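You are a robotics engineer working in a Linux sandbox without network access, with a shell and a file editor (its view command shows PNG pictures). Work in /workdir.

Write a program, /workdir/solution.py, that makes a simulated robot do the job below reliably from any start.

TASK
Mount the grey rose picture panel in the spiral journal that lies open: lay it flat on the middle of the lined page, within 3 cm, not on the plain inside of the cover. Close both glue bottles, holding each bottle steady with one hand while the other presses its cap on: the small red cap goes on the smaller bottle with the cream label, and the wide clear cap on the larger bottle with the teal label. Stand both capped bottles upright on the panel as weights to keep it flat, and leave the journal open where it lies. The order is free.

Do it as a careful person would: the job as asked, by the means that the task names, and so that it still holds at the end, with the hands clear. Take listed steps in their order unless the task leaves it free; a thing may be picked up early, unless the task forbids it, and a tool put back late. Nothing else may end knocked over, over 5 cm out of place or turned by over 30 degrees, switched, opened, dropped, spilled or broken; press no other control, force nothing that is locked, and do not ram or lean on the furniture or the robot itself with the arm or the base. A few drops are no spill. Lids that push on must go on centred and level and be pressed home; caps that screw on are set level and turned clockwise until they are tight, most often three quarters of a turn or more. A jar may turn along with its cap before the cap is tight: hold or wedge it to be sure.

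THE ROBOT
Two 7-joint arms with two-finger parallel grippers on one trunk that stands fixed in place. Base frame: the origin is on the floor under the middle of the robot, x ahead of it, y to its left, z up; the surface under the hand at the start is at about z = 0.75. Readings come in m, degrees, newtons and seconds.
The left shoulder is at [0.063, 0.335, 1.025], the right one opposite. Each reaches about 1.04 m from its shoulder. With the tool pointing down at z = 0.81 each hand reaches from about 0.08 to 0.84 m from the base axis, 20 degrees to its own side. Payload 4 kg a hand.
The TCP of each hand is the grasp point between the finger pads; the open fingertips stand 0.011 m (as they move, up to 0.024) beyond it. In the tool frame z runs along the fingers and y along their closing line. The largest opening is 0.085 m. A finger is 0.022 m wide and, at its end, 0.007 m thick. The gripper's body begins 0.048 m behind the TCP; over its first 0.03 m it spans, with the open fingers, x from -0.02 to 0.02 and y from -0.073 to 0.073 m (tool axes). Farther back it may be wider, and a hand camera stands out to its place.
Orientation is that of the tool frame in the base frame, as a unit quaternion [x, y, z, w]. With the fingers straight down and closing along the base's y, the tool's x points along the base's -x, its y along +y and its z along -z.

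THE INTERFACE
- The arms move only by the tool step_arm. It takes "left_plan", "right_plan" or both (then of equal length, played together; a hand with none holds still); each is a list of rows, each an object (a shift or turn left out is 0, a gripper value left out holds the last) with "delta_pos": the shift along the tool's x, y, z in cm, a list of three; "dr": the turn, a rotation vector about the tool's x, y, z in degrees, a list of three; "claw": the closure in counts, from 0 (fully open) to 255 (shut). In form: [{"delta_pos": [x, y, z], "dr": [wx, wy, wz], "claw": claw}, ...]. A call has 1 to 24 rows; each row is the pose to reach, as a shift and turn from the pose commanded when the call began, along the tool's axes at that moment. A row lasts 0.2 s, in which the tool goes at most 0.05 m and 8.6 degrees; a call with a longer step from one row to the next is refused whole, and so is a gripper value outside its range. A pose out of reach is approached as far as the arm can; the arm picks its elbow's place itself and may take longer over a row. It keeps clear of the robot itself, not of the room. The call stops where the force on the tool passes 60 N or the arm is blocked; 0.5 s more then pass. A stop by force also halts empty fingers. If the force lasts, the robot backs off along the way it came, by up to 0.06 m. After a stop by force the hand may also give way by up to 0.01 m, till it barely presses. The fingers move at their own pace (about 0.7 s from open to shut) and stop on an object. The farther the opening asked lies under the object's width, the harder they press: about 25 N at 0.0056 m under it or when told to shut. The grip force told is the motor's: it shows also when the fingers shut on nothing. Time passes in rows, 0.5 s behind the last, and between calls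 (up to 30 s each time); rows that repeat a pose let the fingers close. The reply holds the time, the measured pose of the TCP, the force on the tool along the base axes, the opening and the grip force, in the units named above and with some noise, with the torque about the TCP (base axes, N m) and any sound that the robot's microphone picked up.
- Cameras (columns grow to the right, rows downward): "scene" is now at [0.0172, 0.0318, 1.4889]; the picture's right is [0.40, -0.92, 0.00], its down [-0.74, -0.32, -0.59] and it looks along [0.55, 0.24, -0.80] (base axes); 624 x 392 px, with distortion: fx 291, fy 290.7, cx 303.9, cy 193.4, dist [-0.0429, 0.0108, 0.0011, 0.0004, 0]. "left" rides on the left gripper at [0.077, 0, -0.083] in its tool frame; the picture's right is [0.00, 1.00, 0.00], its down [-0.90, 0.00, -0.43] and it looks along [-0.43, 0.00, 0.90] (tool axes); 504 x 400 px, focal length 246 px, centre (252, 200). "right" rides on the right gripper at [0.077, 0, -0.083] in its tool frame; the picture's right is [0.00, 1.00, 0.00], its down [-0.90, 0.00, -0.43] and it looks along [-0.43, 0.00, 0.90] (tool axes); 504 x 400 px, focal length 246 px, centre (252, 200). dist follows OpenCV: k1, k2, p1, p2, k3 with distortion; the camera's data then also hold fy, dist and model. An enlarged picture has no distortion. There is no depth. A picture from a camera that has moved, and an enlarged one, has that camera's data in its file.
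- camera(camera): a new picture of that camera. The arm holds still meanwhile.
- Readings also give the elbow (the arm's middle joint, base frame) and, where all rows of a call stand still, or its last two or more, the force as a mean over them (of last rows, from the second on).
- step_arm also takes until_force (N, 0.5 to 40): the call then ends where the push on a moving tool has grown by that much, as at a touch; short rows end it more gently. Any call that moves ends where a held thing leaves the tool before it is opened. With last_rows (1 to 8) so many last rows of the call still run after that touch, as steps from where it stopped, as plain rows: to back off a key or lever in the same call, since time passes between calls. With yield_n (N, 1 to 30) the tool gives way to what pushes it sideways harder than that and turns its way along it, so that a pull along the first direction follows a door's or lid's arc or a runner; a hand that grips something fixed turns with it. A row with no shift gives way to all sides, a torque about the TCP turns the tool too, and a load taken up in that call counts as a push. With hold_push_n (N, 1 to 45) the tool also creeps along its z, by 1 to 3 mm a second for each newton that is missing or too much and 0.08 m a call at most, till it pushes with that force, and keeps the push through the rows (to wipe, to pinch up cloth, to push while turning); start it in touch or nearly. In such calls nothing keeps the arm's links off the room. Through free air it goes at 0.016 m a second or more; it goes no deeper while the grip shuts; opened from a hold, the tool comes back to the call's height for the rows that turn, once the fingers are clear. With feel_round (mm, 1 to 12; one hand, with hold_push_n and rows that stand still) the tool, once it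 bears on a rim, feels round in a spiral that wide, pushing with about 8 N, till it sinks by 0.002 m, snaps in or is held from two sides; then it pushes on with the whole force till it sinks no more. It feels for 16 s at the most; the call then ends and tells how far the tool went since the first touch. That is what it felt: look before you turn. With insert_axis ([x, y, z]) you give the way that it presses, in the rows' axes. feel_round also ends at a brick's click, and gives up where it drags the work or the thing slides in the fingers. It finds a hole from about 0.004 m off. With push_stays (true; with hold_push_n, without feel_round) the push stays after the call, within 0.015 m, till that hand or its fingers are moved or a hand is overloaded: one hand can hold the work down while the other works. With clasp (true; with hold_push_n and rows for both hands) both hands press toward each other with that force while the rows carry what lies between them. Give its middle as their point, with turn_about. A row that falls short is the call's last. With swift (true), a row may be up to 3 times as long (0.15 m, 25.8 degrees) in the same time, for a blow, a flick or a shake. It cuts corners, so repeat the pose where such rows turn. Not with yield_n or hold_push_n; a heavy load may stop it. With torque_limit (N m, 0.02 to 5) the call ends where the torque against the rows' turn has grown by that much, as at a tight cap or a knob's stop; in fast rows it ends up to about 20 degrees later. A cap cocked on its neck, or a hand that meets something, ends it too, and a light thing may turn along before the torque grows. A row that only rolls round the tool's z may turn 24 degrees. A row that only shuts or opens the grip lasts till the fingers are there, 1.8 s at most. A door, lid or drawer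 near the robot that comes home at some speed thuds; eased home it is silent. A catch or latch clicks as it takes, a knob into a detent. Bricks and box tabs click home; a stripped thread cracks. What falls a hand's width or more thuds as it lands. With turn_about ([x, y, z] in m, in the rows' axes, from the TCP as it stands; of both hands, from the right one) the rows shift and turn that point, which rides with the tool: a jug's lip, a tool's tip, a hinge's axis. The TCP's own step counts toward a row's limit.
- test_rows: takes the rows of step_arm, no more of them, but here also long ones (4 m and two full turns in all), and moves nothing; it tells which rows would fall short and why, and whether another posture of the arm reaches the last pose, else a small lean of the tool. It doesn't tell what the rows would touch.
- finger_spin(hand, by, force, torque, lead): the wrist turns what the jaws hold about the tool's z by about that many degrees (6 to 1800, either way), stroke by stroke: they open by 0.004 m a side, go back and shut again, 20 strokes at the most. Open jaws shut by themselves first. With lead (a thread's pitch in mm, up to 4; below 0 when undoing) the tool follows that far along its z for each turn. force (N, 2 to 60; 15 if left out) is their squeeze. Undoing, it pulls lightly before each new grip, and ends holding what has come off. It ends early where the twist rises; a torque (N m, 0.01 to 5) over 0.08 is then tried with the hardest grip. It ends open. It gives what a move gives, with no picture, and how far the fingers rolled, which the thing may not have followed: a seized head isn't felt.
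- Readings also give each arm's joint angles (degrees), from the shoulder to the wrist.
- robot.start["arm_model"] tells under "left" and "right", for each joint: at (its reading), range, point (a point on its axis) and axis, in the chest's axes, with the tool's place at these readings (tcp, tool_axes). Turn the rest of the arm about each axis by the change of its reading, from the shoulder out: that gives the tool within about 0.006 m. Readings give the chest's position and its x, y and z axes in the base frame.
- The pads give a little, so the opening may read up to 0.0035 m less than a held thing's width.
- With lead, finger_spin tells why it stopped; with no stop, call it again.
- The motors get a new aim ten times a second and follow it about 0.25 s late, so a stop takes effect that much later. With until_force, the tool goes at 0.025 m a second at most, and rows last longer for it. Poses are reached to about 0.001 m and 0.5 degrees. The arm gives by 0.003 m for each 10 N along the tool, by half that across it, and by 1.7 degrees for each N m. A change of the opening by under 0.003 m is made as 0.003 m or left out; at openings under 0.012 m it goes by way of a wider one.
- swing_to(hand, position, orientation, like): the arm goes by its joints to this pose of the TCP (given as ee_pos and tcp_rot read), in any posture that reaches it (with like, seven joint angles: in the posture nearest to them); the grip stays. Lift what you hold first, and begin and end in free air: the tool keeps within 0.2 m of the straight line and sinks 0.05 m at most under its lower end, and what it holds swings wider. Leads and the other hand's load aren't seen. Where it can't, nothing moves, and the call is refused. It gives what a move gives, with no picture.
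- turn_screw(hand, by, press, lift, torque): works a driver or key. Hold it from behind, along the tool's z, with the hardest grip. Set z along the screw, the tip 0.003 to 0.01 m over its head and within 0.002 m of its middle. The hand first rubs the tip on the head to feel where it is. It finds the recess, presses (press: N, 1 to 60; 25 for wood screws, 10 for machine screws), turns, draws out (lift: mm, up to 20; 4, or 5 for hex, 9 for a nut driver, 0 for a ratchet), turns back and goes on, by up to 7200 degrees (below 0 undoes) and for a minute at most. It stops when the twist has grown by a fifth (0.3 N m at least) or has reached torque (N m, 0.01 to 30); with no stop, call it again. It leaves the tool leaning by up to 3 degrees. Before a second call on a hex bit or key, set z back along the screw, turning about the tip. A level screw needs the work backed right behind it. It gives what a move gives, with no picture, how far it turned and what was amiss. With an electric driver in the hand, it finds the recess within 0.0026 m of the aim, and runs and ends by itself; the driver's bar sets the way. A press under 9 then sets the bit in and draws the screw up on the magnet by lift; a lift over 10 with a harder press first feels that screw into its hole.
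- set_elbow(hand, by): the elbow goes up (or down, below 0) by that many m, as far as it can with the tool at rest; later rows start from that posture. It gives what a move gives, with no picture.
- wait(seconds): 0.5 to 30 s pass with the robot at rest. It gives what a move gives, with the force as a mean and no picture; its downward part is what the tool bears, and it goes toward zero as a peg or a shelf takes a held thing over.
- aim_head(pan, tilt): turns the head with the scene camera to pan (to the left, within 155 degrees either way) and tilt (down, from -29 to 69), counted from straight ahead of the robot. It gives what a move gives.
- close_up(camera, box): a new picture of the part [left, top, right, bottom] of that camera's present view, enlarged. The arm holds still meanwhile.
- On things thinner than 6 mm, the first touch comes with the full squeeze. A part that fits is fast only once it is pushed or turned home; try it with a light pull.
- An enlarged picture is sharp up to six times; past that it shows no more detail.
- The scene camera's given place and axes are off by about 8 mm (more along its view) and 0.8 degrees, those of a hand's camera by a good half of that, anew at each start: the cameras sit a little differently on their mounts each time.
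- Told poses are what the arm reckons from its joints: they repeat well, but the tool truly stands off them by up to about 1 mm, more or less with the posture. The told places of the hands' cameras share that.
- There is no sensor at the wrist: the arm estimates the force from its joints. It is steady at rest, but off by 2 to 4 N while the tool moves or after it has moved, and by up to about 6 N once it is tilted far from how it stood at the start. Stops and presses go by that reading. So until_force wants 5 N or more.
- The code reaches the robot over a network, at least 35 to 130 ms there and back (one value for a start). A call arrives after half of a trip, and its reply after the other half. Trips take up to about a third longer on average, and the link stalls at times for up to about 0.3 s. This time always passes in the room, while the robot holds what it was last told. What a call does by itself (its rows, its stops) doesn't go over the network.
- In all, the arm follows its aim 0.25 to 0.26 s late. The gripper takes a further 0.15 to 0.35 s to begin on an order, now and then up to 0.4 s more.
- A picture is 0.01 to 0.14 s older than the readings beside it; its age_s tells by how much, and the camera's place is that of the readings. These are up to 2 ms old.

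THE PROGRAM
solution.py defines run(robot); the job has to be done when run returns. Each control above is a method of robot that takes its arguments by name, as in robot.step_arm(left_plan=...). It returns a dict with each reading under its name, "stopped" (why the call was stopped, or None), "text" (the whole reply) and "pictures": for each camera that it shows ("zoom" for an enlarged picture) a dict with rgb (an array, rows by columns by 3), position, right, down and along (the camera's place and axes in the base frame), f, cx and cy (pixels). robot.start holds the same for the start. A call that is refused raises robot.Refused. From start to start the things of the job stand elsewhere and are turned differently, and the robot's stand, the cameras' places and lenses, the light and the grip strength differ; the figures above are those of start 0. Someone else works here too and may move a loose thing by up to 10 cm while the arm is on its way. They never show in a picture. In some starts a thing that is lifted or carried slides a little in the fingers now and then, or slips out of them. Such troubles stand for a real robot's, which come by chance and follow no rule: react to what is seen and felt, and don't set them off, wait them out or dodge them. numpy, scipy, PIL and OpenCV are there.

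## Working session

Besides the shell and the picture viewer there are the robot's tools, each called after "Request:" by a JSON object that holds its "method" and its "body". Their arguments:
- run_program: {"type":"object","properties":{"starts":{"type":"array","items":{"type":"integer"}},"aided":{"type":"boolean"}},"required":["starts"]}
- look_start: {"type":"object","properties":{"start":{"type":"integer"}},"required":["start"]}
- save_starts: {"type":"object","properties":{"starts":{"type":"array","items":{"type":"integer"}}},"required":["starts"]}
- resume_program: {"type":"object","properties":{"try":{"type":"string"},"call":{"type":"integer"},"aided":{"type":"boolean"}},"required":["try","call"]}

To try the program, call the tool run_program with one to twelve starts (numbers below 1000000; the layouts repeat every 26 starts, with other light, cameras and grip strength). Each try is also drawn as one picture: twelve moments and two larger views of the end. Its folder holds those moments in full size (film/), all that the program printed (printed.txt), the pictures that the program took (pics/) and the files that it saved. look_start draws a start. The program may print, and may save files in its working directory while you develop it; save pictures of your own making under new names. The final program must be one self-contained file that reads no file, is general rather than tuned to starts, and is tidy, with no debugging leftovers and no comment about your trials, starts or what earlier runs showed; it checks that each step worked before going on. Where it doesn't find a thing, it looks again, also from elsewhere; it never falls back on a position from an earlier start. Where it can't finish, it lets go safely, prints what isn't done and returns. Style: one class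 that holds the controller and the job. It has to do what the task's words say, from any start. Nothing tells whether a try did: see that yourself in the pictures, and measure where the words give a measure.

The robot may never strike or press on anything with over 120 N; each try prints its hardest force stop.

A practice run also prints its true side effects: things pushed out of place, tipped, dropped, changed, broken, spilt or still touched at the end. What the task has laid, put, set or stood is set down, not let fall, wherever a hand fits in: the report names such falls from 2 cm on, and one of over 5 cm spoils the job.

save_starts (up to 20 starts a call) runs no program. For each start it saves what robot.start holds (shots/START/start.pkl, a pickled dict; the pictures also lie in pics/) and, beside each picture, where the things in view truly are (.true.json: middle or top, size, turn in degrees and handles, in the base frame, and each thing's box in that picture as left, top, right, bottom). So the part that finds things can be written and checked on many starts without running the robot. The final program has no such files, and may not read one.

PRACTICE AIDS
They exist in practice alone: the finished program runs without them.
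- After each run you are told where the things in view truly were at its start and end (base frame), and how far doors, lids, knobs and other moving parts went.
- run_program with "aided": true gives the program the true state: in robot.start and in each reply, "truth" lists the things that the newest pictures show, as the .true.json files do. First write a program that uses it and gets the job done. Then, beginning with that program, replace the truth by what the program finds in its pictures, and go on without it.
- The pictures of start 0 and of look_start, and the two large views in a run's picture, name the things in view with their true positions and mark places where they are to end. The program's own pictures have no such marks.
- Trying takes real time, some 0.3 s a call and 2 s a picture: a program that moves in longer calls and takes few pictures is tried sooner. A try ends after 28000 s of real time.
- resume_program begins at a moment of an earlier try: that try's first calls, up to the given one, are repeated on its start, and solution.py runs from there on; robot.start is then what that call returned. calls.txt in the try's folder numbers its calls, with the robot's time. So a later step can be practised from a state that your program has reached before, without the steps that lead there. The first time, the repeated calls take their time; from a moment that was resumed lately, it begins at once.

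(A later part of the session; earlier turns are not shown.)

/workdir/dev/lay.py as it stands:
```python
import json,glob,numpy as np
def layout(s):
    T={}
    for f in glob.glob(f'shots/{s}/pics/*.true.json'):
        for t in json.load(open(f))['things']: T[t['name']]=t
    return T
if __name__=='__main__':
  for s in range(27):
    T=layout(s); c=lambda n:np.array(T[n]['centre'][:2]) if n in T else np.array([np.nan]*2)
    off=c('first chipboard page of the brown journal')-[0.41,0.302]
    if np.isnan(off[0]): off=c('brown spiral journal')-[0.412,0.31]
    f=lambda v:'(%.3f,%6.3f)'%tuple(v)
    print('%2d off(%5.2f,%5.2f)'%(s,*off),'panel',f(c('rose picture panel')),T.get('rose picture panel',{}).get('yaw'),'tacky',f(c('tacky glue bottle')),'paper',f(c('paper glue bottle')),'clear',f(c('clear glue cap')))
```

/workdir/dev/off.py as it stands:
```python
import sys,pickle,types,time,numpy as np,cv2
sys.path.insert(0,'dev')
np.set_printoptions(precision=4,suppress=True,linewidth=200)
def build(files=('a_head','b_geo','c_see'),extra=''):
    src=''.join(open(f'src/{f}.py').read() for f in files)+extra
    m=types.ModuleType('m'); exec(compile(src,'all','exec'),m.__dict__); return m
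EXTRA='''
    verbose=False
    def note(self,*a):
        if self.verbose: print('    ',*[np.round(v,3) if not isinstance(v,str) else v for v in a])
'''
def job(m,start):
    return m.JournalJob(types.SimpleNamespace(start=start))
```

```bash
cd /workdir && cat src/a_head.py src/d_job.py
```

```text
"""Lays the rose panel on the journal's lined page, caps both glue bottles and stands them on it."""
from contextlib import contextmanager
from itertools import product

import cv2
import numpy as np
from scipy.optimize import least_squares
from scipy.spatial.distance import cdist
from scipy.spatial.transform import Rotation

UP = np.array([0.0, 0.0, 1.0])
TABLE = 0.75
PAGE = TABLE + 0.016
CLUTTER = TABLE + 0.014           # flat odds and ends on the desk stay below this
CRUISE = TABLE + 0.18             # all but the lamp stays below this
PAGE_HALF = (0.0985, 0.0735)      # along the spiral, and toward it
PANEL_HALF = (0.070, 0.053)

# Round things as (height over the foot or mouth, radius) in mm.
PROFILES = {
    'tacky bottle': [(0, 20), (2, 21.2), (87.5, 21.2), (97.5, 18.3), (103.5, 12), (117.6, 12),
                     (117.7, 3.8), (131, 1.7)],
    'paper bottle': [(0, 16), (2, 17.2), (69, 17.2), (76, 14.5), (81, 9.8), (91.6, 9.8),
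                     (91.7, 3.7), (113, 1.2)],
    'clear cap': [(0, 15.3), (16.5, 14.7), (16.6, 8.1), (33.5, 6.9)],
    'red cap': [(0, 6.8), (7, 6.35), (17.5, 4.3), (23.5, 4.45), (28, 3.5)],
}
CAP_OF = {'tacky bottle': 'clear cap', 'paper bottle': 'red cap'}
LEAST_GAP = {'panel': 0.0007, 'tacky bottle': 0.038, 'paper bottle': 0.029, 'clear cap': 0.010, 'red cap': 0.008}
OPENING = {'panel': 0.028, 'tacky bottle': 0.070, 'paper bottle': 0.062, 'clear cap': 0.035, 'red cap': 0.026}
HOLD_HEIGHT = {'tacky bottle': 0.066, 'paper bottle': 0.054}
SEAT_HEIGHT = {'tacky bottle': 0.103, 'paper bottle': 0.0916}   # of the cap's mouth, pressed home
# A capped bottle's coloured part: the colour, its least tone, and its bottom, top and radius.
MARK = {'tacky bottle': ('teal', 0.07, 0.011, 0.064, 0.021), 'paper bottle': ('redness', 100, 0.092, 0.119, 0.005)}
# Places for the bottles on the panel, the best first.
ON_PANEL = [(0.032, 0.019), (-0.032, -0.019), (-0.042, -0.026), (0.042, -0.026), (-0.042, 0.026), (0.042, 0.026)]

# The hand camera's nominal place and axes (right, down, along) in the tool frame.
CAMERA_AT = np.array([0.0769, 0.0, -0.0834])
CAMERA_AXES = np.array([[0, 1, 0], [-0.9026, 0, -0.4304], [-0.4304, 0, 0.9026]]).T
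SIDE = {'left': 1, 'right': -1}
SHOULDER = {hand: np.array([0.061, 0.335 * side, 1.025]) for hand, side in SIDE.items()}
UPPER_ARM, FOREARM, WRIST = 0.4208, 0.3143, 0.3095
POSTURES = {'down': [0, 30, 0, 90, 0, 60, 0], 'level': [0, 35, 0, 115, 0, -50, 0]}   # by how the fingers point

# Poses to look at the desk from, as the left hand's x, y and z and the fingers' lean.
HOME = (0.46, 0.40, 1.08, 0)
SWEEPS = [[(0.38, 0.22, 1.09, 0), (0.48, 0.22, 1.09, 18), (0.60, 0.22, 1.09, 32)],
          [(0.62, 0.14, 1.04, 22), (0.46, 0.15, 1.02, 10), (0.55, 0.34, 1.05, 18)]]
ROUNDS = 16   # of looking and acting; a job without troubles takes four


class Trouble(Exception):
    """A step did not go as it should."""


class JournalJob:
    """Controller and job. A pose is a pair (position, rotation matrix) in the base frame."""

    def __init__(self, robot):
        self.robot = robot
        self.state = robot.start
        self.mount = {}       # hand -> its camera's true pose in the tool frame
        self.lens = {}        # hand -> its camera's focal length, centre and size
        self.things = {}      # name -> pose, for things that stand or lie free
        self.unseen = {}      # name -> last pose, for bottles that the latest look did not show
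        self.held = {}        # hand -> (name, pose in the tool frame)
        self.taken = {}       # hand -> its pose when its load last stood on something
        self.capped = set()   # bottles whose cap has been brought over the nozzle
        self.closed = set()   # bottles whose cap is known to be pressed home
        self.weighted = False  # whether a bottle has been stood on the panel
        self.page = None      # pose of the lined page, y toward the spiral
        self.desk = None      # x of its front edge, y of its right edge
        self.bare = None      # for each cell of the desk, how far the nearest thing is
        self.lamp = None


    def find(self, name, views, near=None):
        if name == 'panel':
            return self.find_panel(views, self.page[0], PAGE) or self.find_panel(views, near)
        if name in CAP_OF:
            on_journal = name in self.capped and self.find_on_journal(views, name)
            return on_journal or self.find_bottle(views, name, near)
        return self.find_clear_cap(views, near) if name == 'clear cap' else self.find_red_cap(views, near)

    def find_room(self, views):
        """Finds the desk's edges and the lamp."""
        middle = np.array([0.5, -0.1, TABLE])
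        front, right = (self.find_edge(views, middle, -way, length) for way, length in zip(np.eye(3), (0.5, 0.34)))
        self.lamp = self.find_lamp(views)
        if front and right:
            self.desk = middle[:2] - [front, right - 0.003]

    def follow_page(self, views):
        """Finds the lined page anew; a panel that lies on it has gone along with it."""
        page = self.find_page(views)
        if page and self.panel_laid():
            self.things['panel'] = self.chain(page, self.chain(self.inverse(self.page), self.things['panel']))
        self.page = page or self.page

    def look_from(self, poses):
        """A picture from each hand at its pose, or from as near to it as the hand gets."""
        with self.attempt():
            self.move_hands(poses)
        return [self.look(hand) for hand in poses]

    def journal_views(self):
        """Slanting views of the journal from both sides, which show the labels and caps of bottles on it."""
        turns = {'left': self.tool(-50, 45), 'right': self.tool(80, 50)}
        views = self.look_from({hand: (self.page[0] + 0.25 * UP - 0.35 * turn[:, 2] * [1, 1, 0], turn)
                                for hand, turn in turns.items()})
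        self.hands_home()
        return views

    def survey(self):
        """Looks over the desk with both hands' cameras, also from elsewhere, until all things are found."""
        self.hands_home()
        views, found = self.journal_views() if self.capped else [], {}
        wanted = [*CAP_OF] + [cap for name, cap in CAP_OF.items() if name not in self.capped]
        for sweep in SWEEPS:
            for place in sweep:
                views += self.look_from({hand: self.lookout(hand, place) for hand in SIDE})
            self.checkpoint('survey', views)
            if self.desk is None:
                self.find_room(views)
            self.follow_page(views)
            if self.desk is None or self.page is None:
                continue
            for name in wanted:
                found[name] = found.get(name) or self.find(name, views)
            found['panel'] = self.things['panel'] if self.weighted else found.get('panel') or self.find('panel', views)
            if all(found.values()):
                break
        if found.get('red cap') and not self.upright(found['red cap']):
            found['red cap'] = self.closer_red_cap(found['red cap'])
        self.move_hands({hand: self.lookout(hand, HOME) for hand in SIDE})
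        self.hands_home()
        if not found:
            raise Trouble('the journal or the edges of the desk were not found')
        self.unseen = {name: pose for name, pose in {**self.unseen, **self.things}.items()
                       if name in CAP_OF and not found[name]}
        self.things = {name: pose for name, pose in found.items() if pose}
        self.map_desk(views)
        self.note('survey', self.page[0], *[v for name, pose in self.things.items() for v in (name, pose[0])])

    def look_again(self, hand, name):
        """Finds a thing anew from where a hand is, and tells how far it is from where it was."""
        was = self.things[name]
        pose = None
        if name != 'panel':
            top = self.profile(name)[0][-1]
            view = self.look(hand, was[0] + top / 2 * was[1][:, 2], top + 0.03)
            self.checkpoint('again', [view])
            pose, share = self.fit_round([view], name, was, 0.005, (0.006, 0.003, 0.0015))
            self.note('again', name, 1000 * (pose[0] - was[0]), share)
            pose = pose if share > 0.45 else None
        pose = pose or self.find(name, [self.look(hand)], was[0])
        if pose is None:
            raise Trouble(f'the {name} is not where it was')
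        self.things[name] = pose
        return np.linalg.norm(pose[0] - was[0])

    # ------------------------------------------------------------------ taking and setting down

    def best_grasp(self, hand, name, grasps, but=()):
        """Of (pose, cost) pairs, the one in reach with the best mix of room and cost, and its room."""
        obstacles, best = self.obstacles(hand, (name, *but)), (-np.inf, None, -np.inf)
        for grasp, cost in sorted(grasps, key=lambda pair: pair[1]):
            if 0.03 - cost < best[0]:
                break
            poses = [self.backed(grasp, by) for by in (0, 0.03, 0.06, 0.1)]
            if self.in_reach(hand, poses[0]) and self.in_reach(hand, poses[-1]):
                room = self.apart(self.swept(hand, poses, OPENING[name]), obstacles).min()
                best = max(best, (min(room, 0.03) - cost, grasp, room), key=lambda entry: entry[0])
        return best[1:]

    def holding(self, name, foot, bearing):
        """The pose in which the right hand holds an upright bottle by its body."""
        turn = self.tool(bearing, 70)
        return foot + HOLD_HEIGHT[name] * UP - 0.003 * turn[:, 2], turn

    def bottle_grasp(self, name, bearings=range(-40, 135, 5)):
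        grasps = [(self.holding(name, self.things[name][0], bearing), 0.0002 * abs(bearing - 60)) for bearing in bearings]
        return self.best_grasp('right', name, grasps)

    def lying_grasp(self, cap, turn):
        """The fingertips just over the desk on both sides of a lying cap, and how deep it would sit between them."""
        mouth, axis = self.things[cap][0], self.things[cap][1][:, 2]
        radius, grip = self.profile(cap)[1][0], mouth + 0.008 * axis
        middle = grip + 0.007 * np.sign(axis @ turn[:, 0]) * turn[:, 0]
        lowest = middle[2] - 0.011 * abs(turn[2, 0]) - (radius + 0.009) * abs(turn[2, 1])
        depth = (lowest - mouth[2] + radius) / -turn[2, 2]
        return (middle + (depth - self.fingertip(2 * radius)) * turn[:, 2] + 0.004 * UP, turn), depth

    def cap_grasp(self, cap, but=()):
        """A grasp from above that leaves the cap's mouth free: a standing cap by its top, a lying one across."""
        mouth, axis = self.things[cap][0], self.things[cap][1][:, 2]
        grasps = []
        if axis[2] > 0.9:
            above = mouth + (self.fingertip(0) + self.profile(cap)[0][-1] - 0.016) * UP
            grasps = [((above, self.tool(bearing)), 0.0001 * abs(bearing - 45)) for bearing in range(-120, 150, 15)]
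        elif -160 < self.bearing(axis) < 30:
            for roll in range(-12, 13, 2):
                turn = self.tool(self.bearing(axis), 2 + np.degrees(np.arcsin(axis[2])))
                grasp, depth = self.lying_grasp(cap, self.turned(self.unit(axis * [1, 1, 0]), roll) @ turn)
                grasps += [(grasp, -depth)] if depth > 0.004 else []
        return self.best_grasp('left', cap, grasps, but)

    def shifting_grasp(self, cap, but=()):
        """Any grasp on a lying cap, with the hand leaning and askew as far as reach and room demand."""
        axis, grasps = self.things[cap][1][:, 2], []
        for facing, skew, lean, roll in product((1, -1), range(-20, 21, 10), range(-20, 51, 10), range(-20, 21, 4)):
            bearing = self.bearing(facing * axis) + skew
            turn = self.turned(self.turned(UP, bearing)[:, 0], roll) @ self.tool(bearing, lean)
            grasp, depth = self.lying_grasp(cap, turn)
            if depth > 0.0015 and abs(bearing) < 130:
                grasps.append((grasp, 0.0002 * abs(skew) - 4 * min(depth, 0.006)))
        return self.best_grasp('left', cap, grasps, but)

    def reach_for(self, hand, name, choose):
        """Brings the open fingers round a thing, looking again on the way in case it has been moved."""
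        self.set_gap(hand, OPENING[name])
        for _ in range(3):
            grasp, room = choose(name)
            if room < 0.003:
                raise Trouble(f'no room or reach to take the {name}')
            self.travel(hand, self.backed(grasp, 0.1))
            for back in (0.04, 0.0):
                was = self.things[name]
                if self.look_again(hand, name) > 0.012:
                    break
                if self.upright(self.things[name]):
                    grasp = (grasp[0] + self.things[name][0] - was[0], grasp[1])
                else:
                    grasp = self.chain(self.things[name], self.chain(self.inverse(was), grasp))
                self.move(hand, self.backed(grasp, back), 0.015)
            else:
                return
            self.move(hand, self.backed(grasp, 0.1))
        raise Trouble(f'the {name} keeps changing its place')

    def grip(self, hand, name):
        self.set_gap(hand, 0)
        self.held[hand] = (name, self.chain(self.inverse(self.pose(hand)), self.things.pop(name)))
        self.taken[hand] = self.pose(hand)
        self.note('grip', name, self.gap(hand) * 1000, 1000 * self.held[hand][1][0])
        if self.lost(hand):
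            raise Trouble(f'the {name} is not in the fingers')

    def in_hand(self, hand):
        return self.chain(self.pose(hand), self.held[hand][1])

    def release(self, hand):
        """Opens the fingers, gently at first, and draws them back."""
        name = self.held[hand][0]
        self.things[name] = self.in_hand(hand)
        del self.held[hand]
        self.set_gap(hand, self.gap(hand) + 0.012)
        self.move(hand, self.backed(self.pose(hand), 0.07), 0.015)

    def take_bottle(self, name):
        grasp, room = self.bottle_grasp(name)
        if grasp and room < 0.008:
            self.make_room(self.swept('right', [grasp, self.backed(grasp, 0.1)]), name)
        self.grip_bottle(name)

    def grip_bottle(self, name):
        if self.pose('right')[1][2, 2] < -0.5:
            self.swing('right', (np.array([0.62, -0.1, 1.03]), self.tool(45, 70)), 'level')
        self.reach_for('right', name, self.bottle_grasp)
        self.grip('right', name)

    def carry_bottle(self, foot, bearing):
        """Carries the held bottle just high enough to clear things even if it slides, and sets it down upright."""
        name = self.held['right'][0]
        level = self.in_hand('right')[0][2]
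        lift = max(foot[2], level, TABLE + 0.008) + 0.031
        self.move('right', self.raised(self.pose('right'), lift - level), 0.01)
        self.travel('right', self.raised(self.holding(name, foot, bearing), lift - foot[2]), low=True)
        self.touch('right', lift - foot[2], 7)
        self.note('down', name, 1000 * (self.in_hand('right')[0] - foot))
        self.release('right')
< truncated lines 283-392 >
...       for _ in range(5):
            if self.overhangs():
                return
            self.drag_panel('right', goal)
        raise Trouble('the panel did not come to overhang the edge')

    def lay_panel(self):
        """Takes the overhanging panel by its faces, slopes it onto the page and draws the fingers out."""
        hand, toward = 'right', self.page[1][:, 1]
        self.things['panel'] = self.panel_frame()
        grasp, lifted, above = self.carrying_poses(self.things['panel'])
        self.go_home(hand)
        self.set_gap(hand, OPENING['panel'])
        steep = self.turned(grasp[1][:, 0] * np.sign(np.cross(grasp[1][:, 0], grasp[1][:, 2])[2]), -45) @ grasp[1]
        self.travel(hand, (self.backed(grasp, 0.08)[0] + 0.11 * UP, steep))
        self.move(hand, self.backed(grasp, 0.05))
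        self.move(hand, grasp, 0.015)
        self.grip(hand, 'panel')
        self.move(hand, self.raised(grasp, 0.03), 0.01)
        self.travel(hand, lifted, low=True)
        self.travel(hand, above, low=True)
        self.move(hand, self.raised(above, -0.028), 0.006)
        del self.held[hand]
        self.set_gap(hand, 0.0168)
        turn = above[1]
        under = turn[:, 1] * -np.sign(turn[2, 1])
        tip = self.page[0] - (PANEL_HALF[1] - 0.013) * toward + 0.004 * UP
        resting = self.backed((tip - 0.016 * under, turn), self.fingertip(0))
        self.move(hand, resting, 0.006)
        self.move(hand, (resting[0] - 0.03 * toward, turn), 0.004)
        self.move(hand, self.raised(self.pose(hand), 0.05), 0.02)

    def place_panel(self):
        if self.off_journal(self.things['panel'][0]) < 0:
            self.drag_panel('left', self.raised(self.page, 0.001))
        else:
            self.bring_to_edge()
            self.checkpoint('pushed')
            self.lay_panel()

    # ------------------------------------------------------------------ the bottles

    def capping_pose(self, in_hand, mouth, bearing):
        """The left hand's pose with the cap upright, its camera facing the hand that holds the bottle."""
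        turn = self.along(UP, in_hand[1][:, 2])
        facing = bearing if turn[2, 2] < -0.7 else bearing - 180
        turn = self.turned(UP, facing - self.bearing(turn @ [1, 0, 1])) @ turn
        return mouth - turn @ in_hand[0], turn

    def capping_place(self, name, fetch):
        """A bare spot where both hands have room to cap the held bottle, and the holding hand's bearing."""
        cap = CAP_OF[name]
        load = (cap, self.chain(self.inverse(fetch), self.things[cap]))
        fetching = self.swept('left', [fetch, self.backed(fetch, 0.1)], OPENING[cap])
        others = self.obstacles('left', (name, cap))[len(self.swept('right', [fetch])[0]):]
        standing = self.upright(self.things[cap])
        ideal = self.page[0][:2] + ([0.13, -0.27] if standing else [0.21, -0.22])
        for foot, bearing in product(self.free_spots(name, ideal), (55, 40, 70, 85) if standing else (70, 60, 80)):
            poses = [self.capping_pose(load[1], foot + (SEAT_HEIGHT[name] + by) * UP, bearing) for by in (0, 0.05)]
            poses.append(self.backed(poses[0], 0.07))
            if not all(self.in_reach('left', pose) for pose in poses) or not self.can_hold(name, foot, bearing, 0.02):
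                continue
            holder = self.swept('right', [self.holding(name, foot, bearing)])
            if min(self.apart(self.swept('left', poses, 0.03, load), others).min(), self.apart(holder, fetching)[0]) > 0.025:
                return foot, bearing
        raise Trouble(f'no place to cap the {name}')

    def take_cap(self, cap, choose):
        self.reach_for('left', cap, choose)
        if not self.upright(self.things[cap]):
            self.set_gap('left', 2 * self.profile(cap)[1][0] + 0.005)
            self.touch('left', 0.004, 5)
        self.grip('left', cap)
        self.move('left', self.raised(self.pose('left'), 0.018), 0.006)

    def room_for_cap(self, cap, choose, but=None):
        """Sets aside the bottles that stand in the way of a grasp on a cap, and returns that grasp."""
        grasp, room = choose(cap, (but,))
        if grasp is None:
            raise Trouble(f'the {cap} is out of reach')
        if room < 0.008:
            self.make_room(self.swept('left', [grasp, self.backed(grasp, 0.1)], OPENING[cap]), but)
        return choose(cap, (but,))[0]

    def shift_cap(self, cap):
        """Moves a lying cap to a bare spot where the fingers can come straight down on it."""
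        self.room_for_cap(cap, self.shifting_grasp)
        self.take_cap(cap, self.shifting_grasp)
        in_hand, radius = self.held['left'][1], self.profile(cap)[1][0]
        forward = self.pose('left')[1][:, 0] * np.sign(in_hand[1][0, 2])
        turn = self.turned(UP, np.clip(-self.bearing(self.turned(UP, 90) @ forward), -80, 80))
        turn = turn @ self.pose('left')[1]
        for spot in self.free_spots(cap, self.page[0][:2] + [0.27, -0.14]):
            goal = (spot + (radius + 0.02) * UP - turn @ in_hand[0], turn)
            room = self.apart(self.swept('left', [goal, self.backed(goal, 0.07)]), self.obstacles('left')).min()
            if room > 0.03 and self.in_reach('left', goal) and self.in_reach('left', (spot + 0.03 * UP, self.tool(0))):
                break
        else:
            raise Trouble(f'no place to lay the {cap}')
        self.travel('left', goal, low=True)
        self.touch('left', 0.02, 5)
        self.release('left')
        axis = self.unit(turn @ [np.sign(in_hand[1][0, 2]), 0, 0] * [1, 1, 0]) + self.things[cap][1][:, 2] * UP
        self.things[cap] = (spot + radius * UP, self.along(self.unit(axis)))
        self.look_again('left', cap)

    def check_red_cap(self):
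        """Makes sure that both ends of the held red cap still show where the fingers took it."""
        origin, turn = self.in_hand('left')
        view = self.look('left', origin + 0.014 * turn[:, 2], 0.07)
        view['rgb'] = view['whole']
        points, normals = self.outline('red cap', turn.T @ (view['eye'] - origin))
        inner, outer = (origin + (points + by * normals) @ turn.T for by in (-0.004, 0.004))
        contrast = self.contrast(view, inner, outer, 'redness')[np.argsort(normals[:, 2])]
        self.note('sight', np.median(contrast[:3]), np.median(contrast[-3:]))
        if not min(np.median(contrast[:3]), np.median(contrast[-3:])) > 0.35:
            raise Trouble('the red cap has shifted in the fingers')

    def press_down(self, name):
        """Presses the held cap down on the held bottle, harder if it does not snap home at once."""
        for push in (14, 24):
            self.move('left', self.raised(self.pose('left'), -0.016), 0.0016, until_force=push)
            self.note('press', 1000 * (self.in_hand('left')[0] - self.in_hand('right')[0]), self.state['left_ft_force'])
            if name in self.closed:
                return

    def put_cap_on(self, name, bearing):
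        """Brings the cap over the held bottle's nozzle and presses it down until it snaps home."""
        def over(height, aside=0.0):
            mouth = self.in_hand('right')[0] + height * UP + aside * self.turned(UP, bearing)[:, 1]
            return self.capping_pose(self.held['left'][1], mouth, bearing)

        seat, top = SEAT_HEIGHT[name], self.profile(name)[0][-1]
        self.travel('left', over(top + 0.02, 0.06), low=True)
        self.move('left', over(top + 0.02), 0.015)
        if self.pose('left')[1][2, 2] > -0.7:
            self.check_red_cap()
        self.capped.add(name)
        self.move('left', over(top + 0.001), 0.008)
        self.touch('left', top - seat - 0.004, 5)
        self.note('touch', 1000 * (self.in_hand('left')[0] - self.in_hand('right')[0]))
        if (self.in_hand('left')[0] - self.in_hand('right')[0])[2] > seat + 0.005:
            down = self.pose('left')[1].T @ -UP
            self.call('step_arm', left_plan=[{}] * 4, hold_push_n=12, feel_round=3, insert_axis=down.tolist())
        self.press_down(name)
        if name not in self.closed:
            raise Trouble(f'the cap did not snap onto the {name}')

    def leave_cap(self):
        cap = self.held['left'][0]
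        self.release('left')
        del self.things[cap]
        self.go_home('left')

    def close_bottle(self, name):
        """Caps a bottle on the bare desk; the right hand holds it throughout and afterwards."""
        cap = CAP_OF[name]
        for _ in range(3):
            if not self.upright(self.things[cap]) and self.cap_grasp(cap, CAP_OF)[0] is None:
                self.shift_cap(cap)
        self.go_home('left')
        self.checkpoint('shifted')
        fetch = self.room_for_cap(cap, self.cap_grasp, name)
        self.take_bottle(name)
        foot, bearing = self.capping_place(name, fetch)
        self.note('station', foot, bearing)
        self.carry_bottle(foot, bearing)
        self.reach_for('right', name, lambda _: self.bottle_grasp(name, (bearing, bearing + 5, bearing + 10)))
        self.grip('right', name)
        self.checkpoint('held')
        self.take_cap(cap, self.cap_grasp)
        self.put_cap_on(name, bearing)
        self.leave_cap()
        self.checkpoint('capped')

    def press_again(self, name):
        """Feels for the cap on a bottle where it is in doubt, and presses it home if it is there."""
        cap = CAP_OF[name]
        self.take_bottle(name)
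        mouth = self.in_hand('right')[0] + SEAT_HEIGHT[name] * UP
        grasp = (mouth + (self.fingertip(0) + self.profile(cap)[0][-1] - 0.012) * UP,
                 self.tool(self.bearing(self.pose('right')[1][:, 2])))
        self.set_gap('left', OPENING[cap])
        self.travel('left', self.raised(grasp, 0.04))
        self.move('left', grasp, 0.01)
        self.things[cap] = (mouth, np.eye(3))
        self.capped.discard(name)
        self.grip('left', cap)
        self.capped.add(name)
        self.press_down(name)
        self.closed.add(name)
        self.leave_cap()

    def stand_on_panel(self, name):
        if 'right' not in self.held:
            self.take_bottle(name)
        for room, place, bearing in product((0.012, 0.004), ON_PANEL, (70, 80, 60, 90, 50, 100)):
            foot = self.chain(self.panel_frame(), (np.array([*place, 0]), np.eye(3)))[0]
            if self.can_hold(name, foot, bearing, room):
                break
        else:
            raise Trouble(f'no room for the {name} on the panel')
        self.carry_bottle(foot, bearing)
        self.weighted = True

    # ------------------------------------------------------------------ the job

    def panel_laid(self):
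        return 'panel' in self.things and np.linalg.norm(self.page[0] - self.things['panel'][0]) < 0.02

    def on_panel(self, name):
        if name not in self.things or 'panel' not in self.things:
            return False
        offset = self.chain(self.inverse(self.things['panel']), self.things[name])[0]
        return bool(np.all(np.abs(offset) < [PANEL_HALF[0] - 0.015, PANEL_HALF[1] - 0.015, 0.008]))

    def undone(self):
        """What is left to do, by the latest look."""
        return ([] if self.panel_laid() else ['lay the panel on the lined page']) + [
            task for name in CAP_OF for task, done in ((f'cap the {name}', name in self.closed),
                                                       (f'stand the {name} on the panel', self.on_panel(name)))
            if not done]

    def next_step(self):
        """Does the first part of the job whose things were found."""
        if 'panel' in self.things and not self.panel_laid():
            return self.place_panel()
        for name, cap in CAP_OF.items():
            if name not in self.things:
                continue
            if name not in self.closed:
                (self.close_bottle if cap in self.things else self.press_again)(name)
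            elif self.on_panel(name) or not self.panel_laid():
                continue
            if name in self.closed and self.panel_laid() and not self.on_panel(name):
                self.stand_on_panel(name)
            return
        raise Trouble('not all things were found')

    def put_back(self, hand):
        """Takes a hand's load back over the place where it last stood; a bottle that hangs loose stays where it is."""
        name, (place, turn) = self.held[hand][0], self.taken[hand]
        if self.span(self.pose(hand), self.taken[hand])[0] < 0.006 or name in CAP_OF and self.lost(hand):
            return
        height = self.pose(hand)[0][2] - place[2]
        rise = 0.05 if hand == 'left' else max(0.04 - height, 0.005)
        self.move(hand, self.raised(self.pose(hand), rise), 0.01)
        self.capped -= {bottle for bottle, cap in CAP_OF.items() if cap == name and not self.lost(hand)}
        self.travel(hand, self.raised((place, turn), height + rise), low=True)

    def put_down(self, hand):
        """Lowers a hand's load; one that has slipped only as far as the first touch."""
        height = self.pose(hand)[0][2] - self.taken[hand][0][2]
        if self.held[hand][0] == 'panel':
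            self.move(hand, self.raised(self.pose(hand), -height), 0.004)
        elif height > 0.003 and self.lost(hand):
            self.move(hand, self.raised(self.pose(hand), -height), 0.004, until_force=8)
        elif height > 0.003:
            self.touch(hand, height, 6)

    def let_go(self):
        """Frees both hands, setting down what they still hold."""
        for hand in [hand for hand in SIDE if hand in self.held]:
            for step in (self.put_back, self.put_down):
                if self.gap(hand) > 0.0005:
                    with self.attempt():
                        step(hand)
            with self.attempt():
                self.release(hand)

    def prepare(self):
        """Calibrates the hands' cameras and rolls the wrists to the middle of their range."""
        pictures = {hand: self.robot.start['pictures'][hand] for hand in SIDE}
        rolls = {hand: -side * self.state[hand + '_joint angles'][6] for hand, side in SIDE.items()}
        for hand in SIDE:
            self.calibrate(hand, pictures[hand])
        self.call('step_arm', **{hand + '_plan': [{'dr': [0, 0, rolls[hand] * row / 8]} for row in range(1, 9)]
                                 for hand in SIDE})
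        for hand in SIDE:
            self.move(hand, self.lookout(hand, HOME))
            if hand not in self.mount and not self.calibrate(hand, self.call('camera', camera=hand)['pictures'][hand]):
                self.mount[hand] = (CAMERA_AT, CAMERA_AXES)

    def run(self):
        self.prepare()
        for _ in range(ROUNDS):
            with self.attempt():
                self.survey()
                if not self.undone():
                    print('The job is done.')
                    return
                self.checkpoint('step')
                self.next_step()
            self.let_go()
        print('Not done:', '; '.join(self.undone()))


def run(robot):
    JournalJob(robot).run()
```

```bash
cd /workdir && sed -n 205,320p src/d_job.py
```

```text
        self.note('down', name, 1000 * (self.in_hand('right')[0] - foot))
        self.release('right')
        self.things[name] = (foot, np.eye(3))

    def free_spots(self, name, ideal):
        """Bare places on the desk for a bottle, the nearest to an ideal one first."""
        spots = self.area(0.004, TABLE)[::4, ::4][self.bare[::4, ::4] > 0.034]
        others = [pose[0] for other, pose in self.things.items() if other != name]
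        spots = spots[cdist(spots, others).min(1) > 0.09] if others else spots
        return spots[np.argsort(np.linalg.norm(spots[:, :2] - ideal, axis=1))]

    def can_hold(self, name, foot, bearing, room):
        """Whether the right hand has the reach and the room to set a bottle down and draw back."""
        poses = [self.backed(self.holding(name, foot, bearing), by) for by in (0, 0.05, 0.1)]
        return all(self.in_reach('right', pose) for pose in poses) and self.apart(
            self.placed(self.hand_balls(0.055), poses), self.obstacles('right', (name,))).min() > room

    def make_room(self, balls, but=None):
        """Sets aside any bottle that stands where a hand or its load has to go."""
        for name in CAP_OF:
            if name == but or name not in self.things or self.on_panel(name):
                continue
            if self.apart(self.placed(self.thing_balls(name), [self.things[name]]), balls)[0] > 0.012:
                continue
            self.note('park', name)
            self.grip_bottle(name)
            for foot, bearing in product(self.free_spots(name, self.page[0][:2] + [0.27, -0.22]), (60, 40, 80, 20)):
                clear = self.apart(self.placed(self.thing_balls(name), [(foot, np.eye(3))]), balls)[0] > 0.04
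                if clear and self.can_hold(name, foot, bearing, 0.02):
                    break
            else:
                raise Trouble(f'no place to set the {name} aside')
            self.carry_bottle(foot, bearing)

    # ------------------------------------------------------------------ the panel

    def panel_frame(self):
        """The panel's pose, level and with its x away from the robot."""
        centre, turn = self.things['panel']
        return centre, self.turned(UP, (self.bearing(turn[:, 0]) + 90) % 180 - 90)

    def drag_poses(self, goal):
        """The fingertips' way on top of the panel: first to the goal's distance from the robot, then sideways."""
        frame = self.panel_frame()
        facing = -90 if self.bearing(frame[1][:, 0]) > -20 else 90
        press = np.array([0, 0.02, self.fingertip(0.066)]), self.tool(facing)
        corner = np.array([goal[0][0], *frame[0][1:]]), goal[1]
        return [self.chain(pose, press) for pose in (frame, corner, goal)]

    def drag_panel(self, hand, goal):
        """Draws the panel toward a goal under two fingertips, and looks how far it has followed them."""
        for _ in range(3):
            way = self.drag_poses(goal)
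            load = ('panel', self.chain(self.inverse(way[0]), self.panel_frame()))
            self.make_room(self.swept(hand, self.path(way), 0.066, load))
            if self.pose(hand)[1][2, 2] > -0.5:
                self.go_home(hand)
            self.set_gap(hand, 0.066)
            self.travel(hand, self.raised(way[0], 0.17))
            if self.look_again(hand, 'panel') < 0.015:
                break
        first, *way = self.drag_poses(goal)
        height = 0.024 if self.off_journal(first[0]) < PANEL_HALF[0] + 0.02 else 0.012
        self.travel(hand, self.raised(first, height))
        if not self.touch(hand, height, 5):
            raise Trouble('the fingertips did not meet the panel')
        self.call('step_arm', **{hand + '_plan': [{}] * 3}, hold_push_n=9)
        for position, turn in way:
            self.move(hand, (np.r_[position[:2], self.pose(hand)[0][2]], turn), 0.008, hold_push_n=9)
        self.things['panel'] = goal
        self.move(hand, self.raised(self.pose(hand), 0.02), 0.01)
        self.move(hand, self.raised(self.pose(hand), 0.15))
        self.look_again(hand, 'panel')

    def edge_place(self):
        """The panel's pose with a long side over the desk's right edge."""
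        x = np.clip(0.41, self.desk[0] + 0.1, self.desk[0] + 0.18)
        return np.array([x, self.desk[1] + PANEL_HALF[1] - 0.037, TABLE + 0.001]), np.eye(3)

    def overhangs(self):
        offset, turn = self.chain(self.inverse(self.edge_place()), self.panel_frame())
        self.note('overhang', 1000 * offset, self.bearing(turn[:, 0]))
        return abs(offset[0]) < 0.03 and offset[1] < 0.011 and abs(self.bearing(turn[:, 0])) < 12

    def panel_grasp(self, centre, turn):
        """Fingers level with the desk's top, one over and one under the panel's overhanging side."""
        pinch = np.r_[(centre - (PANEL_HALF[1] - 0.02) * turn[:, 1])[:2], TABLE + 0.0005]
        for skew in range(2, 26, 4):
            grasp = self.backed((pinch, self.tool(self.bearing(turn[:, 1]) - skew, 90, 90)), self.fingertip(0))
            if self.in_reach('right', grasp) and self.in_reach('right', self.backed(grasp, 0.05)):
                return grasp
        raise Trouble('the panel is out of reach at the edge')

    def laying_pose(self, in_hand):
        """The tool's pose when the panel slopes down to the page with its far side in place."""
        slope = self.page[1] @ self.turned([1, 0, 0], -35)
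        far = self.page[0] + PANEL_HALF[1] * self.page[1][:, 1] + 0.0025 * UP
        return self.chain((far - PANEL_HALF[1] * slope[:, 1], slope), self.inverse(in_hand))

    def carrying_poses(self, frame):
        """The grasp on the panel where it overhangs, and the ends of its way over the desk to the page."""
        grasp = self.panel_grasp(*frame)
        above = self.raised(self.laying_pose(self.chain(self.inverse(grasp), frame)), 0.028)
        return grasp, (np.r_[grasp[0][:2], above[0][2]], above[1]), above

    def bring_to_edge(self):
        """Clears the panel's whole way of bottles and draws it part way over the desk's edge."""
        goal = self.edge_place()
        grasp, *way = self.carrying_poses(goal)
        self.make_room(self.swept('right', self.path([*way, self.raised(way[-1], -0.028)]), 0.017,
                                  ('panel', self.chain(self.inverse(grasp), goal))))
        for _ in range(5):
            if self.overhangs():
                return
            self.drag_panel('right', goal)
        raise Trouble('the panel did not come to overhang the edge')
```

```bash
cd /workdir && cat src/b_geo.py
```

```text
    # ------------------------------------------------------------------ geometry

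    @staticmethod
    def unit(vectors):
        return vectors / np.maximum(np.linalg.norm(vectors, axis=-1, keepdims=True), 1e-12)

    @staticmethod
    def turned(axis, degrees):
        return Rotation.from_rotvec(np.radians(degrees) * np.asarray(axis)).as_matrix()

    @staticmethod
    def bearing(vector):
        return np.degrees(np.arctan2(vector[1], vector[0]))

    @staticmethod
    def tool(bearing, lean=0.0, roll=0.0):
        """Fingers that lean from straight down toward a bearing; at roll 0 the camera is on that side."""
        return Rotation.from_euler('ZYZ', [bearing, 180 - lean, 180 + roll], degrees=True).as_matrix()

    @staticmethod
    def along(axis, source=UP):
        """The least turn that takes one direction to another."""
        return Rotation.align_vectors([axis], [source])[0].as_matrix()

    @staticmethod
    def chain(outer, inner):
        return outer[0] + outer[1] @ inner[0], outer[1] @ inner[1]

    @staticmethod
    def inverse(pose):
        return -pose[1].T @ pose[0], pose[1].T

    @staticmethod
    def upright(pose):
        return pose[1][2, 2] > 0.9

    @staticmethod
    def raised(pose, by):
        return pose[0] + by * UP, pose[1]

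    @staticmethod
    def backed(pose, by):
        """A tool pose drawn back along the fingers."""
        return pose[0] - by * pose[1][:, 2], pose[1]

    @staticmethod
    def span(first, second):
        """The distance and the angle between two poses."""
        return np.linalg.norm(second[0] - first[0]), np.degrees(Rotation.from_matrix(first[1].T @ second[1]).magnitude())

    @staticmethod
    def line(first, second, count):
        """Evenly spaced poses that lead from one pose to another."""
        shares = np.arange(1, count + 1)[:, None] / count
        turns = Rotation.from_rotvec(shares * Rotation.from_matrix(first[1].T @ second[1]).as_rotvec())
        return list(zip(first[0] + shares * (second[0] - first[0]), first[1] @ turns.as_matrix()))

    def count_steps(self, first, second, step):
        distance, angle = self.span(first, second)
        return int(max(distance / step, angle / min(8.0, 400 * step))) + 1

    def path(self, poses, step=0.015):
        """Closely spaced poses along straight lines through the given ones."""
        return [poses[0]] + [pose for a, b in zip(poses, poses[1:])
                             for pose in self.line(a, b, self.count_steps(a, b, step))]

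    @staticmethod
    def fingertip(gap):
        """How far the fingertips stand beyond the TCP at an opening."""
        return np.interp(gap, [0, 0.025, 0.048, 0.066, 0.085], [0.0239, 0.0237, 0.0214, 0.0176, 0.011])

    def profile(self, name):
        """Heights and radii of a round thing, a bottle with its cap once that is on."""
        rings = np.array(PROFILES[name]) / 1000
        if name in self.capped:
            cap = np.array(PROFILES[CAP_OF[name]]) / 1000 + [SEAT_HEIGHT[name], 0]
            rings = np.vstack([rings[rings[:, 0] < cap[0, 0] - 1e-4], cap])
        return rings.T

    def off_journal(self, points):
        """How far points lie outside the open journal; below 0 over it."""
        local = (points - self.page[0]) @ self.page[1] - [0, PAGE_HALF[1], 0]
        return np.max(np.abs(local[..., :2]) - [PAGE_HALF[0], 2 * PAGE_HALF[1]], -1)

    # ------------------------------------------------------------------ moving

    def call(self, control, **arguments):
        """Calls the robot, keeps its readings, and listens for the cap of the bottle that is held."""
        reply = getattr(self.robot, control)(**arguments)
        if 'left_ee_pos' in reply:
            self.state = reply
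        if 'right' in self.held:
            name, heard = self.held['right'][0], reply.get('heard') or ''
            if 'snap' in heard:
                self.closed.add(name)
            if 'pop' in heard or self.lost('right'):
                self.closed.discard(name)
        return reply

    @contextmanager
    def attempt(self):
        """Runs steps that may fail; their trouble is told, and the job goes on after them."""
        try:
            yield
        except (Trouble, self.robot.Refused) as trouble:
            print('Trouble:', trouble)
            self.debug_trouble()

    def pose(self, hand):
        return np.array(self.state[hand + '_ee_pos']), Rotation.from_quat(self.state[hand + '_tcp_rot']).as_matrix()

    def gap(self, hand):
        return self.state[hand + '_finger_gap']

    def rows(self, hand, poses):
        origin, turn = self.pose(hand)
        return [{'delta_pos': (100 * turn.T @ (position - origin)).tolist(),
                 'dr': Rotation.from_matrix(turn.T @ rotation).as_rotvec(degrees=True).tolist()}
                for position, rotation in poses]

    def move_hands(self, goals, step=0.04, **options):
        """Moves hands along straight lines. True if the touch that until_force asks for ended it."""
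        secure = [hand for hand in self.held if not self.lost(hand)]
        for _ in range(12):
            count = max(self.count_steps(self.pose(hand), goal, step) for hand, goal in goals.items())
            lines = {hand: self.line(self.pose(hand), goal, count)[:20] for hand, goal in goals.items()}
            plans = {hand + '_plan': self.rows(hand, poses) for hand, poses in lines.items()}
            stopped = self.call('step_arm', **plans, **options)['stopped'] or ''
            for hand in filter(self.lost, secure):
                raise Trouble(f'the {self.held[hand][0]} slipped in the fingers')
            if 'until_force' in options and 'as was asked' in stopped:
                return True
            if 'left the tool' in stopped:
                continue
            if stopped:
                raise Trouble(stopped)
            for hand, poses in lines.items():
                distance, angle = self.span(self.pose(hand), poses[-1])
                if distance > 0.02 or angle > 6:
                    raise Trouble(f'the {hand} hand fell short')
            if count <= 20:
                return False
        raise Trouble('a move did not come to its end')

    def move(self, hand, goal, step=0.04, **options):
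        return self.move_hands({hand: goal}, step, **options)

    def touch(self, hand, expected, force=6):
        """Lowers a hand until it bears on something, if it does. An early stop is tried again: the reading may jump."""
        level = self.pose(hand)[0][2] - expected
        goal = self.raised(self.pose(hand), -expected - 0.012)
        for more in (0, 3, 6):
            if not self.move(hand, goal, 0.004, until_force=force + more):
                return False
            if self.pose(hand)[0][2] < level + 0.003:
                break
        return True

    def set_gap(self, hand, gap):
        claw = np.interp(gap, [0, 0.0168, 0.028, 0.035, 0.0484, 0.0656, 0.0853], [255, 205, 170, 150, 110, 60, 0])
        if abs(gap - self.gap(hand)) > 0.002 or gap == 0:
            self.call('step_arm', **{hand + '_plan': [{'claw': int(claw)}]})

    def lost(self, hand):
        """Whether the fingers have closed under the width of what they held."""
        return self.gap(hand) < LEAST_GAP[self.held[hand][0]]

    def lookout(self, hand, place):
        x, y, z, lean = place
        return np.array([x, SIDE[hand] * y, z]), self.tool(0, lean)

    def swing(self, hand, goal, posture):
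        """Goes by the joints from high over the desk's near part to a pose, so that the wrist does not wind up."""
        origin, turn = self.lifted(hand, self.pose(hand), CRUISE + 0.06)
        self.travel(hand, (np.minimum(origin, [0.62, 1, 2]), turn))
        try:
            stopped = self.call('swing_to', hand=hand, position=goal[0].tolist(), like=POSTURES[posture],
                                orientation=Rotation.from_matrix(goal[1]).as_quat().tolist())['stopped']
        except self.robot.Refused:
            return self.travel(hand, goal)
        if stopped:
            raise Trouble(stopped)

    def raise_elbow(self, hand):
        if self.state[hand + '_elbow'][2] < SHOULDER[hand][2] + 0.08:
            self.call('set_elbow', hand=hand, by=0.12)
            self.note('elbow', self.state[hand + '_elbow'], self.state[hand + '_joint angles'])

    def wound(self, hand, posture):
        """How far the arm's joints are from a posture, at most."""
        return np.abs(np.subtract(self.state[hand + '_joint angles'], POSTURES[posture])).max()

    def go_home(self, hand):
        home = self.lookout(hand, HOME)
        if self.state[hand + '_joint angles'][5] > 40:
            with self.attempt():
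                self.travel(hand, home)
        if self.wound(hand, 'down') > 50 or self.span(self.pose(hand), home)[0] > 0.01:
            self.swing(hand, home, 'down')
        self.set_gap(hand, 0.0853)

    def hands_home(self):
        for hand in SIDE:
            self.go_home(hand)

    # ------------------------------------------------------------------ keeping clear

    def hand_balls(self, gap):
        """Balls (x, y, z, radius) in the tool frame that enclose a hand."""
        tip = self.fingertip(gap)
        balls = [(0.077, 0, -0.09, 0.024), (0.055, 0, -0.11, 0.02), (-0.05, 0, -0.095, 0.02)]
        balls += [(0, 0, -0.085 - 0.225 * share, 0.04 + 0.025 * share) for share in np.linspace(0, 1, 7)]
        for side in (-1, 1):
            balls += [(0, side * (gap / 2 + 0.005), tip - back, 0.013) for back in (0.012, 0.034)]
            balls += [(0, side * (gap / 4 + 0.033), -0.042, 0.022), (0, side * 0.046, -0.07, 0.022),
                      (0.055, side * 0.03, -0.165, 0.025)]
        return np.array(balls)

    def thing_balls(self, name):
        if name == 'panel':
            return np.array([(PANEL_HALF[0] * x, PANEL_HALF[1] * y, 0, 0.002)
                             for x, y in product(np.linspace(-1, 1, 9), np.linspace(-1, 1, 7))])
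        heights, radii = self.profile(name)
        return np.array([(0, 0, height, np.interp(height - 0.006, heights, radii) + 0.001)
                         for height in np.linspace(0.01, heights[-1] - 0.005, 10)])

    @staticmethod
    def placed(balls, poses):
        return np.array([np.c_[origin + balls[:, :3] @ turn.T, balls[:, 3]] for origin, turn in poses])

    def swept(self, hand, poses, gap=None, load=None):
        """The balls of a hand and its load at each of the poses."""
        balls = self.hand_balls(self.gap(hand) if gap is None else gap)
        load = load or self.held.get(hand)
        if load:
            balls = np.vstack([balls, self.placed(self.thing_balls(load[0]), [load[1]])[0]])
        return self.placed(balls, poses)

    def obstacles(self, hand, but=()):
        """The balls of all that a hand must keep off: the other hand, the lamp, bottles and caps."""
        balls = [self.swept(other, [self.pose(other)])[0] for other in SIDE if other != hand]
        balls += [self.placed(self.thing_balls(name), [pose])[0]
                  for name, pose in {**self.unseen, **self.things}.items() if name != 'panel' and name not in but]
        if self.lamp is not None:
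            lamp = [(0, 0, -0.085, 0.12), (0, 0, 0.32, 0.115)] + [(0, 0, z, 0.03) for z in np.arange(0, 0.3, 0.03)]
            balls.append(np.array(lamp) + [*self.lamp[:2], TABLE, 0])
        return np.vstack(balls)

    @staticmethod
    def apart(balls, others):
        """The least gap between balls and others, for each pose that the balls were placed at."""
        flat, others = balls.reshape(-1, 4), others.reshape(-1, 4)
        gaps = cdist(flat[:, :3], others[:, :3]) - others[:, 3]
        return (gaps.min(1) - flat[:, 3]).reshape(balls.shape[:-1]).min(-1)

    @staticmethod
    def wrist(hand, pose):
        """From the shoulder to the wrist."""
        return pose[0] - WRIST * pose[1][:, 2] - SHOULDER[hand]

    def in_reach(self, hand, pose):
        """Whether the arm can take a pose, its elbow up, without straining a joint or meeting the trunk."""
        wrist = self.wrist(hand, pose)
        length = np.linalg.norm(wrist)
        if not 0.29 < length < 0.722 or (wrist[0] < 0.15 and wrist[1] * SIDE[hand] < 0.1):
            return False
        way = wrist / length
        ahead = (UPPER_ARM ** 2 - FOREARM ** 2 + length ** 2) / (2 * length)
        elbow = ahead * way + np.sqrt(UPPER_ARM ** 2 - ahead ** 2) * self.unit(UP - way[2] * way)
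        return (wrist - elbow) @ pose[1][:, 2] / FOREARM > np.cos(np.radians(112))

    def lifted(self, hand, pose, level):
        """A pose raised until hand and load are over a level, and drawn in as far as the reach demands."""
        balls = self.swept(hand, [pose])[0]
        pose = self.raised(pose, max(0.0, level - np.min(balls[:, 2] - balls[:, 3])))
        wrist = self.wrist(hand, pose)
        excess = np.hypot(*wrist[:2]) - np.sqrt(max(0.718 ** 2 - wrist[2] ** 2, 0))
        return pose[0] - max(excess, 0) * self.unit(wrist * [1, 1, 0]), pose[1]

    def is_clear(self, hand, way, obstacles):
        """Whether a way keeps its distance; near its ends, as far as the ends themselves do."""
        poses = self.path(way)
        balls = self.swept(hand, poses)
        gaps = self.apart(balls, obstacles)
        points = np.array([pose[0] for pose in poses])
        wanted = np.minimum(*[gaps[end] + 0.12 * np.linalg.norm(points - points[end], axis=1) for end in (0, -1)])
        own = balls[:, :len(self.hand_balls(0))]
        beside = 0 if self.desk is None else np.maximum(self.desk[1] - own[..., 1], 0)
        floor = np.min(np.hypot(beside, np.maximum(own[..., 2] - CLUTTER, 0)) - own[..., 3], 1)
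        stretch = [np.linalg.norm(self.wrist(hand, pose)) for pose in poses]
        return (np.all(gaps > np.minimum(wanted, 0.022) - 0.004) and floor.min() > min(floor[0], floor[-1], 0.02) - 0.004
                and 0.244 < min(stretch) and max(stretch) < 0.727)

    def ways(self, hand, goal, low):
        """Ways to a pose, the best first: a load stays low where it can, an empty hand goes over the top."""
        start = self.pose(hand)
        if low or np.hypot(*(goal[0] - start[0])[:2]) < 0.04:
            yield [start, goal]
        if low:
            middle = self.line(start, goal, 2)[0]
            centres = [middle, self.line(start, goal, 4)[0], start, goal]
            for radius, centre, twist in product((0, 0.05, 0.1, 0.16), centres, (0, 25, -25, 45)):
                for angle in range(0, 360 if radius else 1, 45):
                    aside = radius * self.turned(UP, angle)[:, 0]
                    yield [start, (centre[0] + aside, self.turned(UP, twist) @ centre[1]), goal]
        for level, (out, into) in product(CRUISE + np.array([0, 0.05, 0.1]), product((0, 0.06), repeat=2)):
            first, last = self.backed(start, out), self.backed(goal, into)
            yield [start, first, self.lifted(hand, first, level), self.lifted(hand, last, level), last, goal]

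    def travel(self, hand, goal, low=False):
        """Takes a hand and its load to a pose by a way that is clear and in reach."""
        obstacles, tested = self.obstacles(hand), 0
        step = 0.015 if hand in self.held else 0.04
        for way in self.ways(hand, goal, low):
            way = way[:1] + [b for a, b in zip(way, way[1:]) if self.count_steps(a, b, 0.003) > 1]
            if len(way) == 1:
                return
            if tested < 12 and self.is_clear(hand, way, obstacles):
                tested += 1
                verdict = self.call('test_rows', **{hand + '_plan': self.rows(hand, way[1:])})['text']
                self.note('way', hand, len(way), *([verdict[:200]] if 'fall short' in verdict else []))
                if 'fall short' not in verdict:
                    for pose in way[1:]:
                        self.move(hand, pose, step)
                        self.raise_elbow(hand)
                    return
        raise Trouble(f'no clear way for the {hand} hand')
```

```bash
cd /workdir && python3 dev/mk.py dev && time python3 dev/mock.py 'range(26)' '[None]' 2>&1 | tail -30 | cut -c1-160
```

```text
1547 lines
0 None OK t254 cpu0.3 station [0.54 0.04 0.75] 70; shift d4.6 [0.68 0.16] -90; station [0.6  0.07 0.75] 80
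1 None OK t283 cpu0.3 park paper bottle; station [ 0.54 -0.01  0.75] 70; shift d4.6 [0.63 0.11] -90; station [0.57 0.02 0.75] 70
2 None OK t251 cpu0.3 station [0.5  0.   0.75] 70; shift d4.6 [0.68 0.11] -90; station [0.6  0.02 0.75] 70
3 None OK t310 cpu0.3 park tacky bottle; park paper bottle; station [0.49 0.04 0.75] 70; shift d5.4 [0.63 0.16] -90; station [0.55 0.07 0.75] 70
4 None OK t289 cpu0.3 park paper bottle; station [ 0.54 -0.01  0.75] 70; shift d4.6 [0.63 0.11] -90; station [0.57 0.02 0.75] 70
5 None OK t257 cpu0.4 station [0.51 0.07 0.75] 70; shift d4.6 [0.73 0.16] -90; station [0.65 0.07 0.75] 80
6 None OK t254 cpu0.3 station [0.54 0.04 0.75] 70; shift d4.6 [0.68 0.16] -90; station [0.6  0.07 0.75] 80
7 None OK t257 cpu0.2 station [0.59 0.04 0.75] 55; shift d4.6 [0.73 0.16] -90; station [0.65 0.07 0.75] 80
8 None OK t260 cpu0.3 station [ 0.54 -0.01  0.75] 70; shift d4.6 [0.68 0.11] -90; station [0.6  0.02 0.75] 70
9 None OK t290 cpu0.5 park paper bottle; station [ 0.54 -0.08  0.75] 70; shift d4.6 [0.68 0.06] -90; station [ 0.62 -0.03  0.75] 70
10 None OK t258 cpu0.4 station [ 0.49 -0.06  0.75] 70; shift d5.4 [0.63 0.06] -90; station [ 0.55 -0.02  0.75] 70
11 None OK t288 cpu0.4 park paper bottle; station [ 0.49 -0.01  0.75] 70; shift d5.4 [0.58 0.11] -90; station [0.52 0.02 0.75] 70
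12 None OK t256 cpu0.2 station [ 0.49 -0.01  0.75] 70; shift d5.4 [0.63 0.11] -90; station [0.57 0.02 0.75] 70
13 None OK t246 cpu0.2 station [ 0.59 -0.01  0.75] 55; shift d4.6 [0.6  0.11] -90; station [0.68 0.   0.75] 80
14 None OK t256 cpu0.3 station [ 0.54 -0.03  0.75] 70; shift d4.6 [0.68 0.11] -90; station [0.62 0.   0.75] 70
15 None OK t256 cpu0.2 station [ 0.54 -0.01  0.75] 70; shift d4.6 [0.71 0.11] -90; station [0.6  0.   0.75] 70
16 None OK t258 cpu0.3 station [ 0.54 -0.01  0.75] 70; shift d4.6 [0.68 0.11] -90; station [0.6  0.02 0.75] 70
17 None OK t286 cpu0.3 park paper bottle; station [ 0.54 -0.01  0.75] 70; shift d4.6 [0.7  0.11] -90; station [0.58 0.03 0.75] 70
18 None OK t266 cpu0.3 park paper bottle; station [ 0.54 -0.06  0.75] 70; shift d4.6 [0.68 0.06] -90; station [ 0.62 -0.03  0.75] 70
19 None OK t261 cpu0.3 station [0.46 0.   0.75] 85; shift d4.6 [0.68 0.11] -90; station [0.6  0.02 0.75] 70
20 None OK t254 cpu0.3 station [ 0.54 -0.01  0.75] 70; shift d4.6 [0.65 0.11] -90; station [0.58 0.02 0.75] 70
21 None OK t256 cpu0.3 station [0.47 0.04 0.75] 85; shift d5.4 [0.63 0.16] -90; station [0.55 0.07 0.75] 70
22 None OK t248 cpu0.3 station [ 0.49 -0.01  0.75] 70; shift d5.4 [0.69 0.11] -90; station [0.55 0.02 0.75] 70
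23 None OK t252 cpu0.3 station [ 0.54 -0.01  0.75] 70; shift d4.6 [0.68 0.11] -90; station [0.6  0.02 0.75] 70
24 None OK t251 cpu0.2 station [0.54 0.04 0.75] 70; shift d4.6 [0.68 0.16] -90; station [0.62 0.05 0.75] 80
25 None OK t272 cpu0.3 park paper bottle; station [ 0.49 -0.01  0.75] 70; shift d5.4 [0.58 0.11] -90; station [0.52 0.02 0.75] 70
real	0m7.921s
user	0m8.012s
sys	0m0.082s
```

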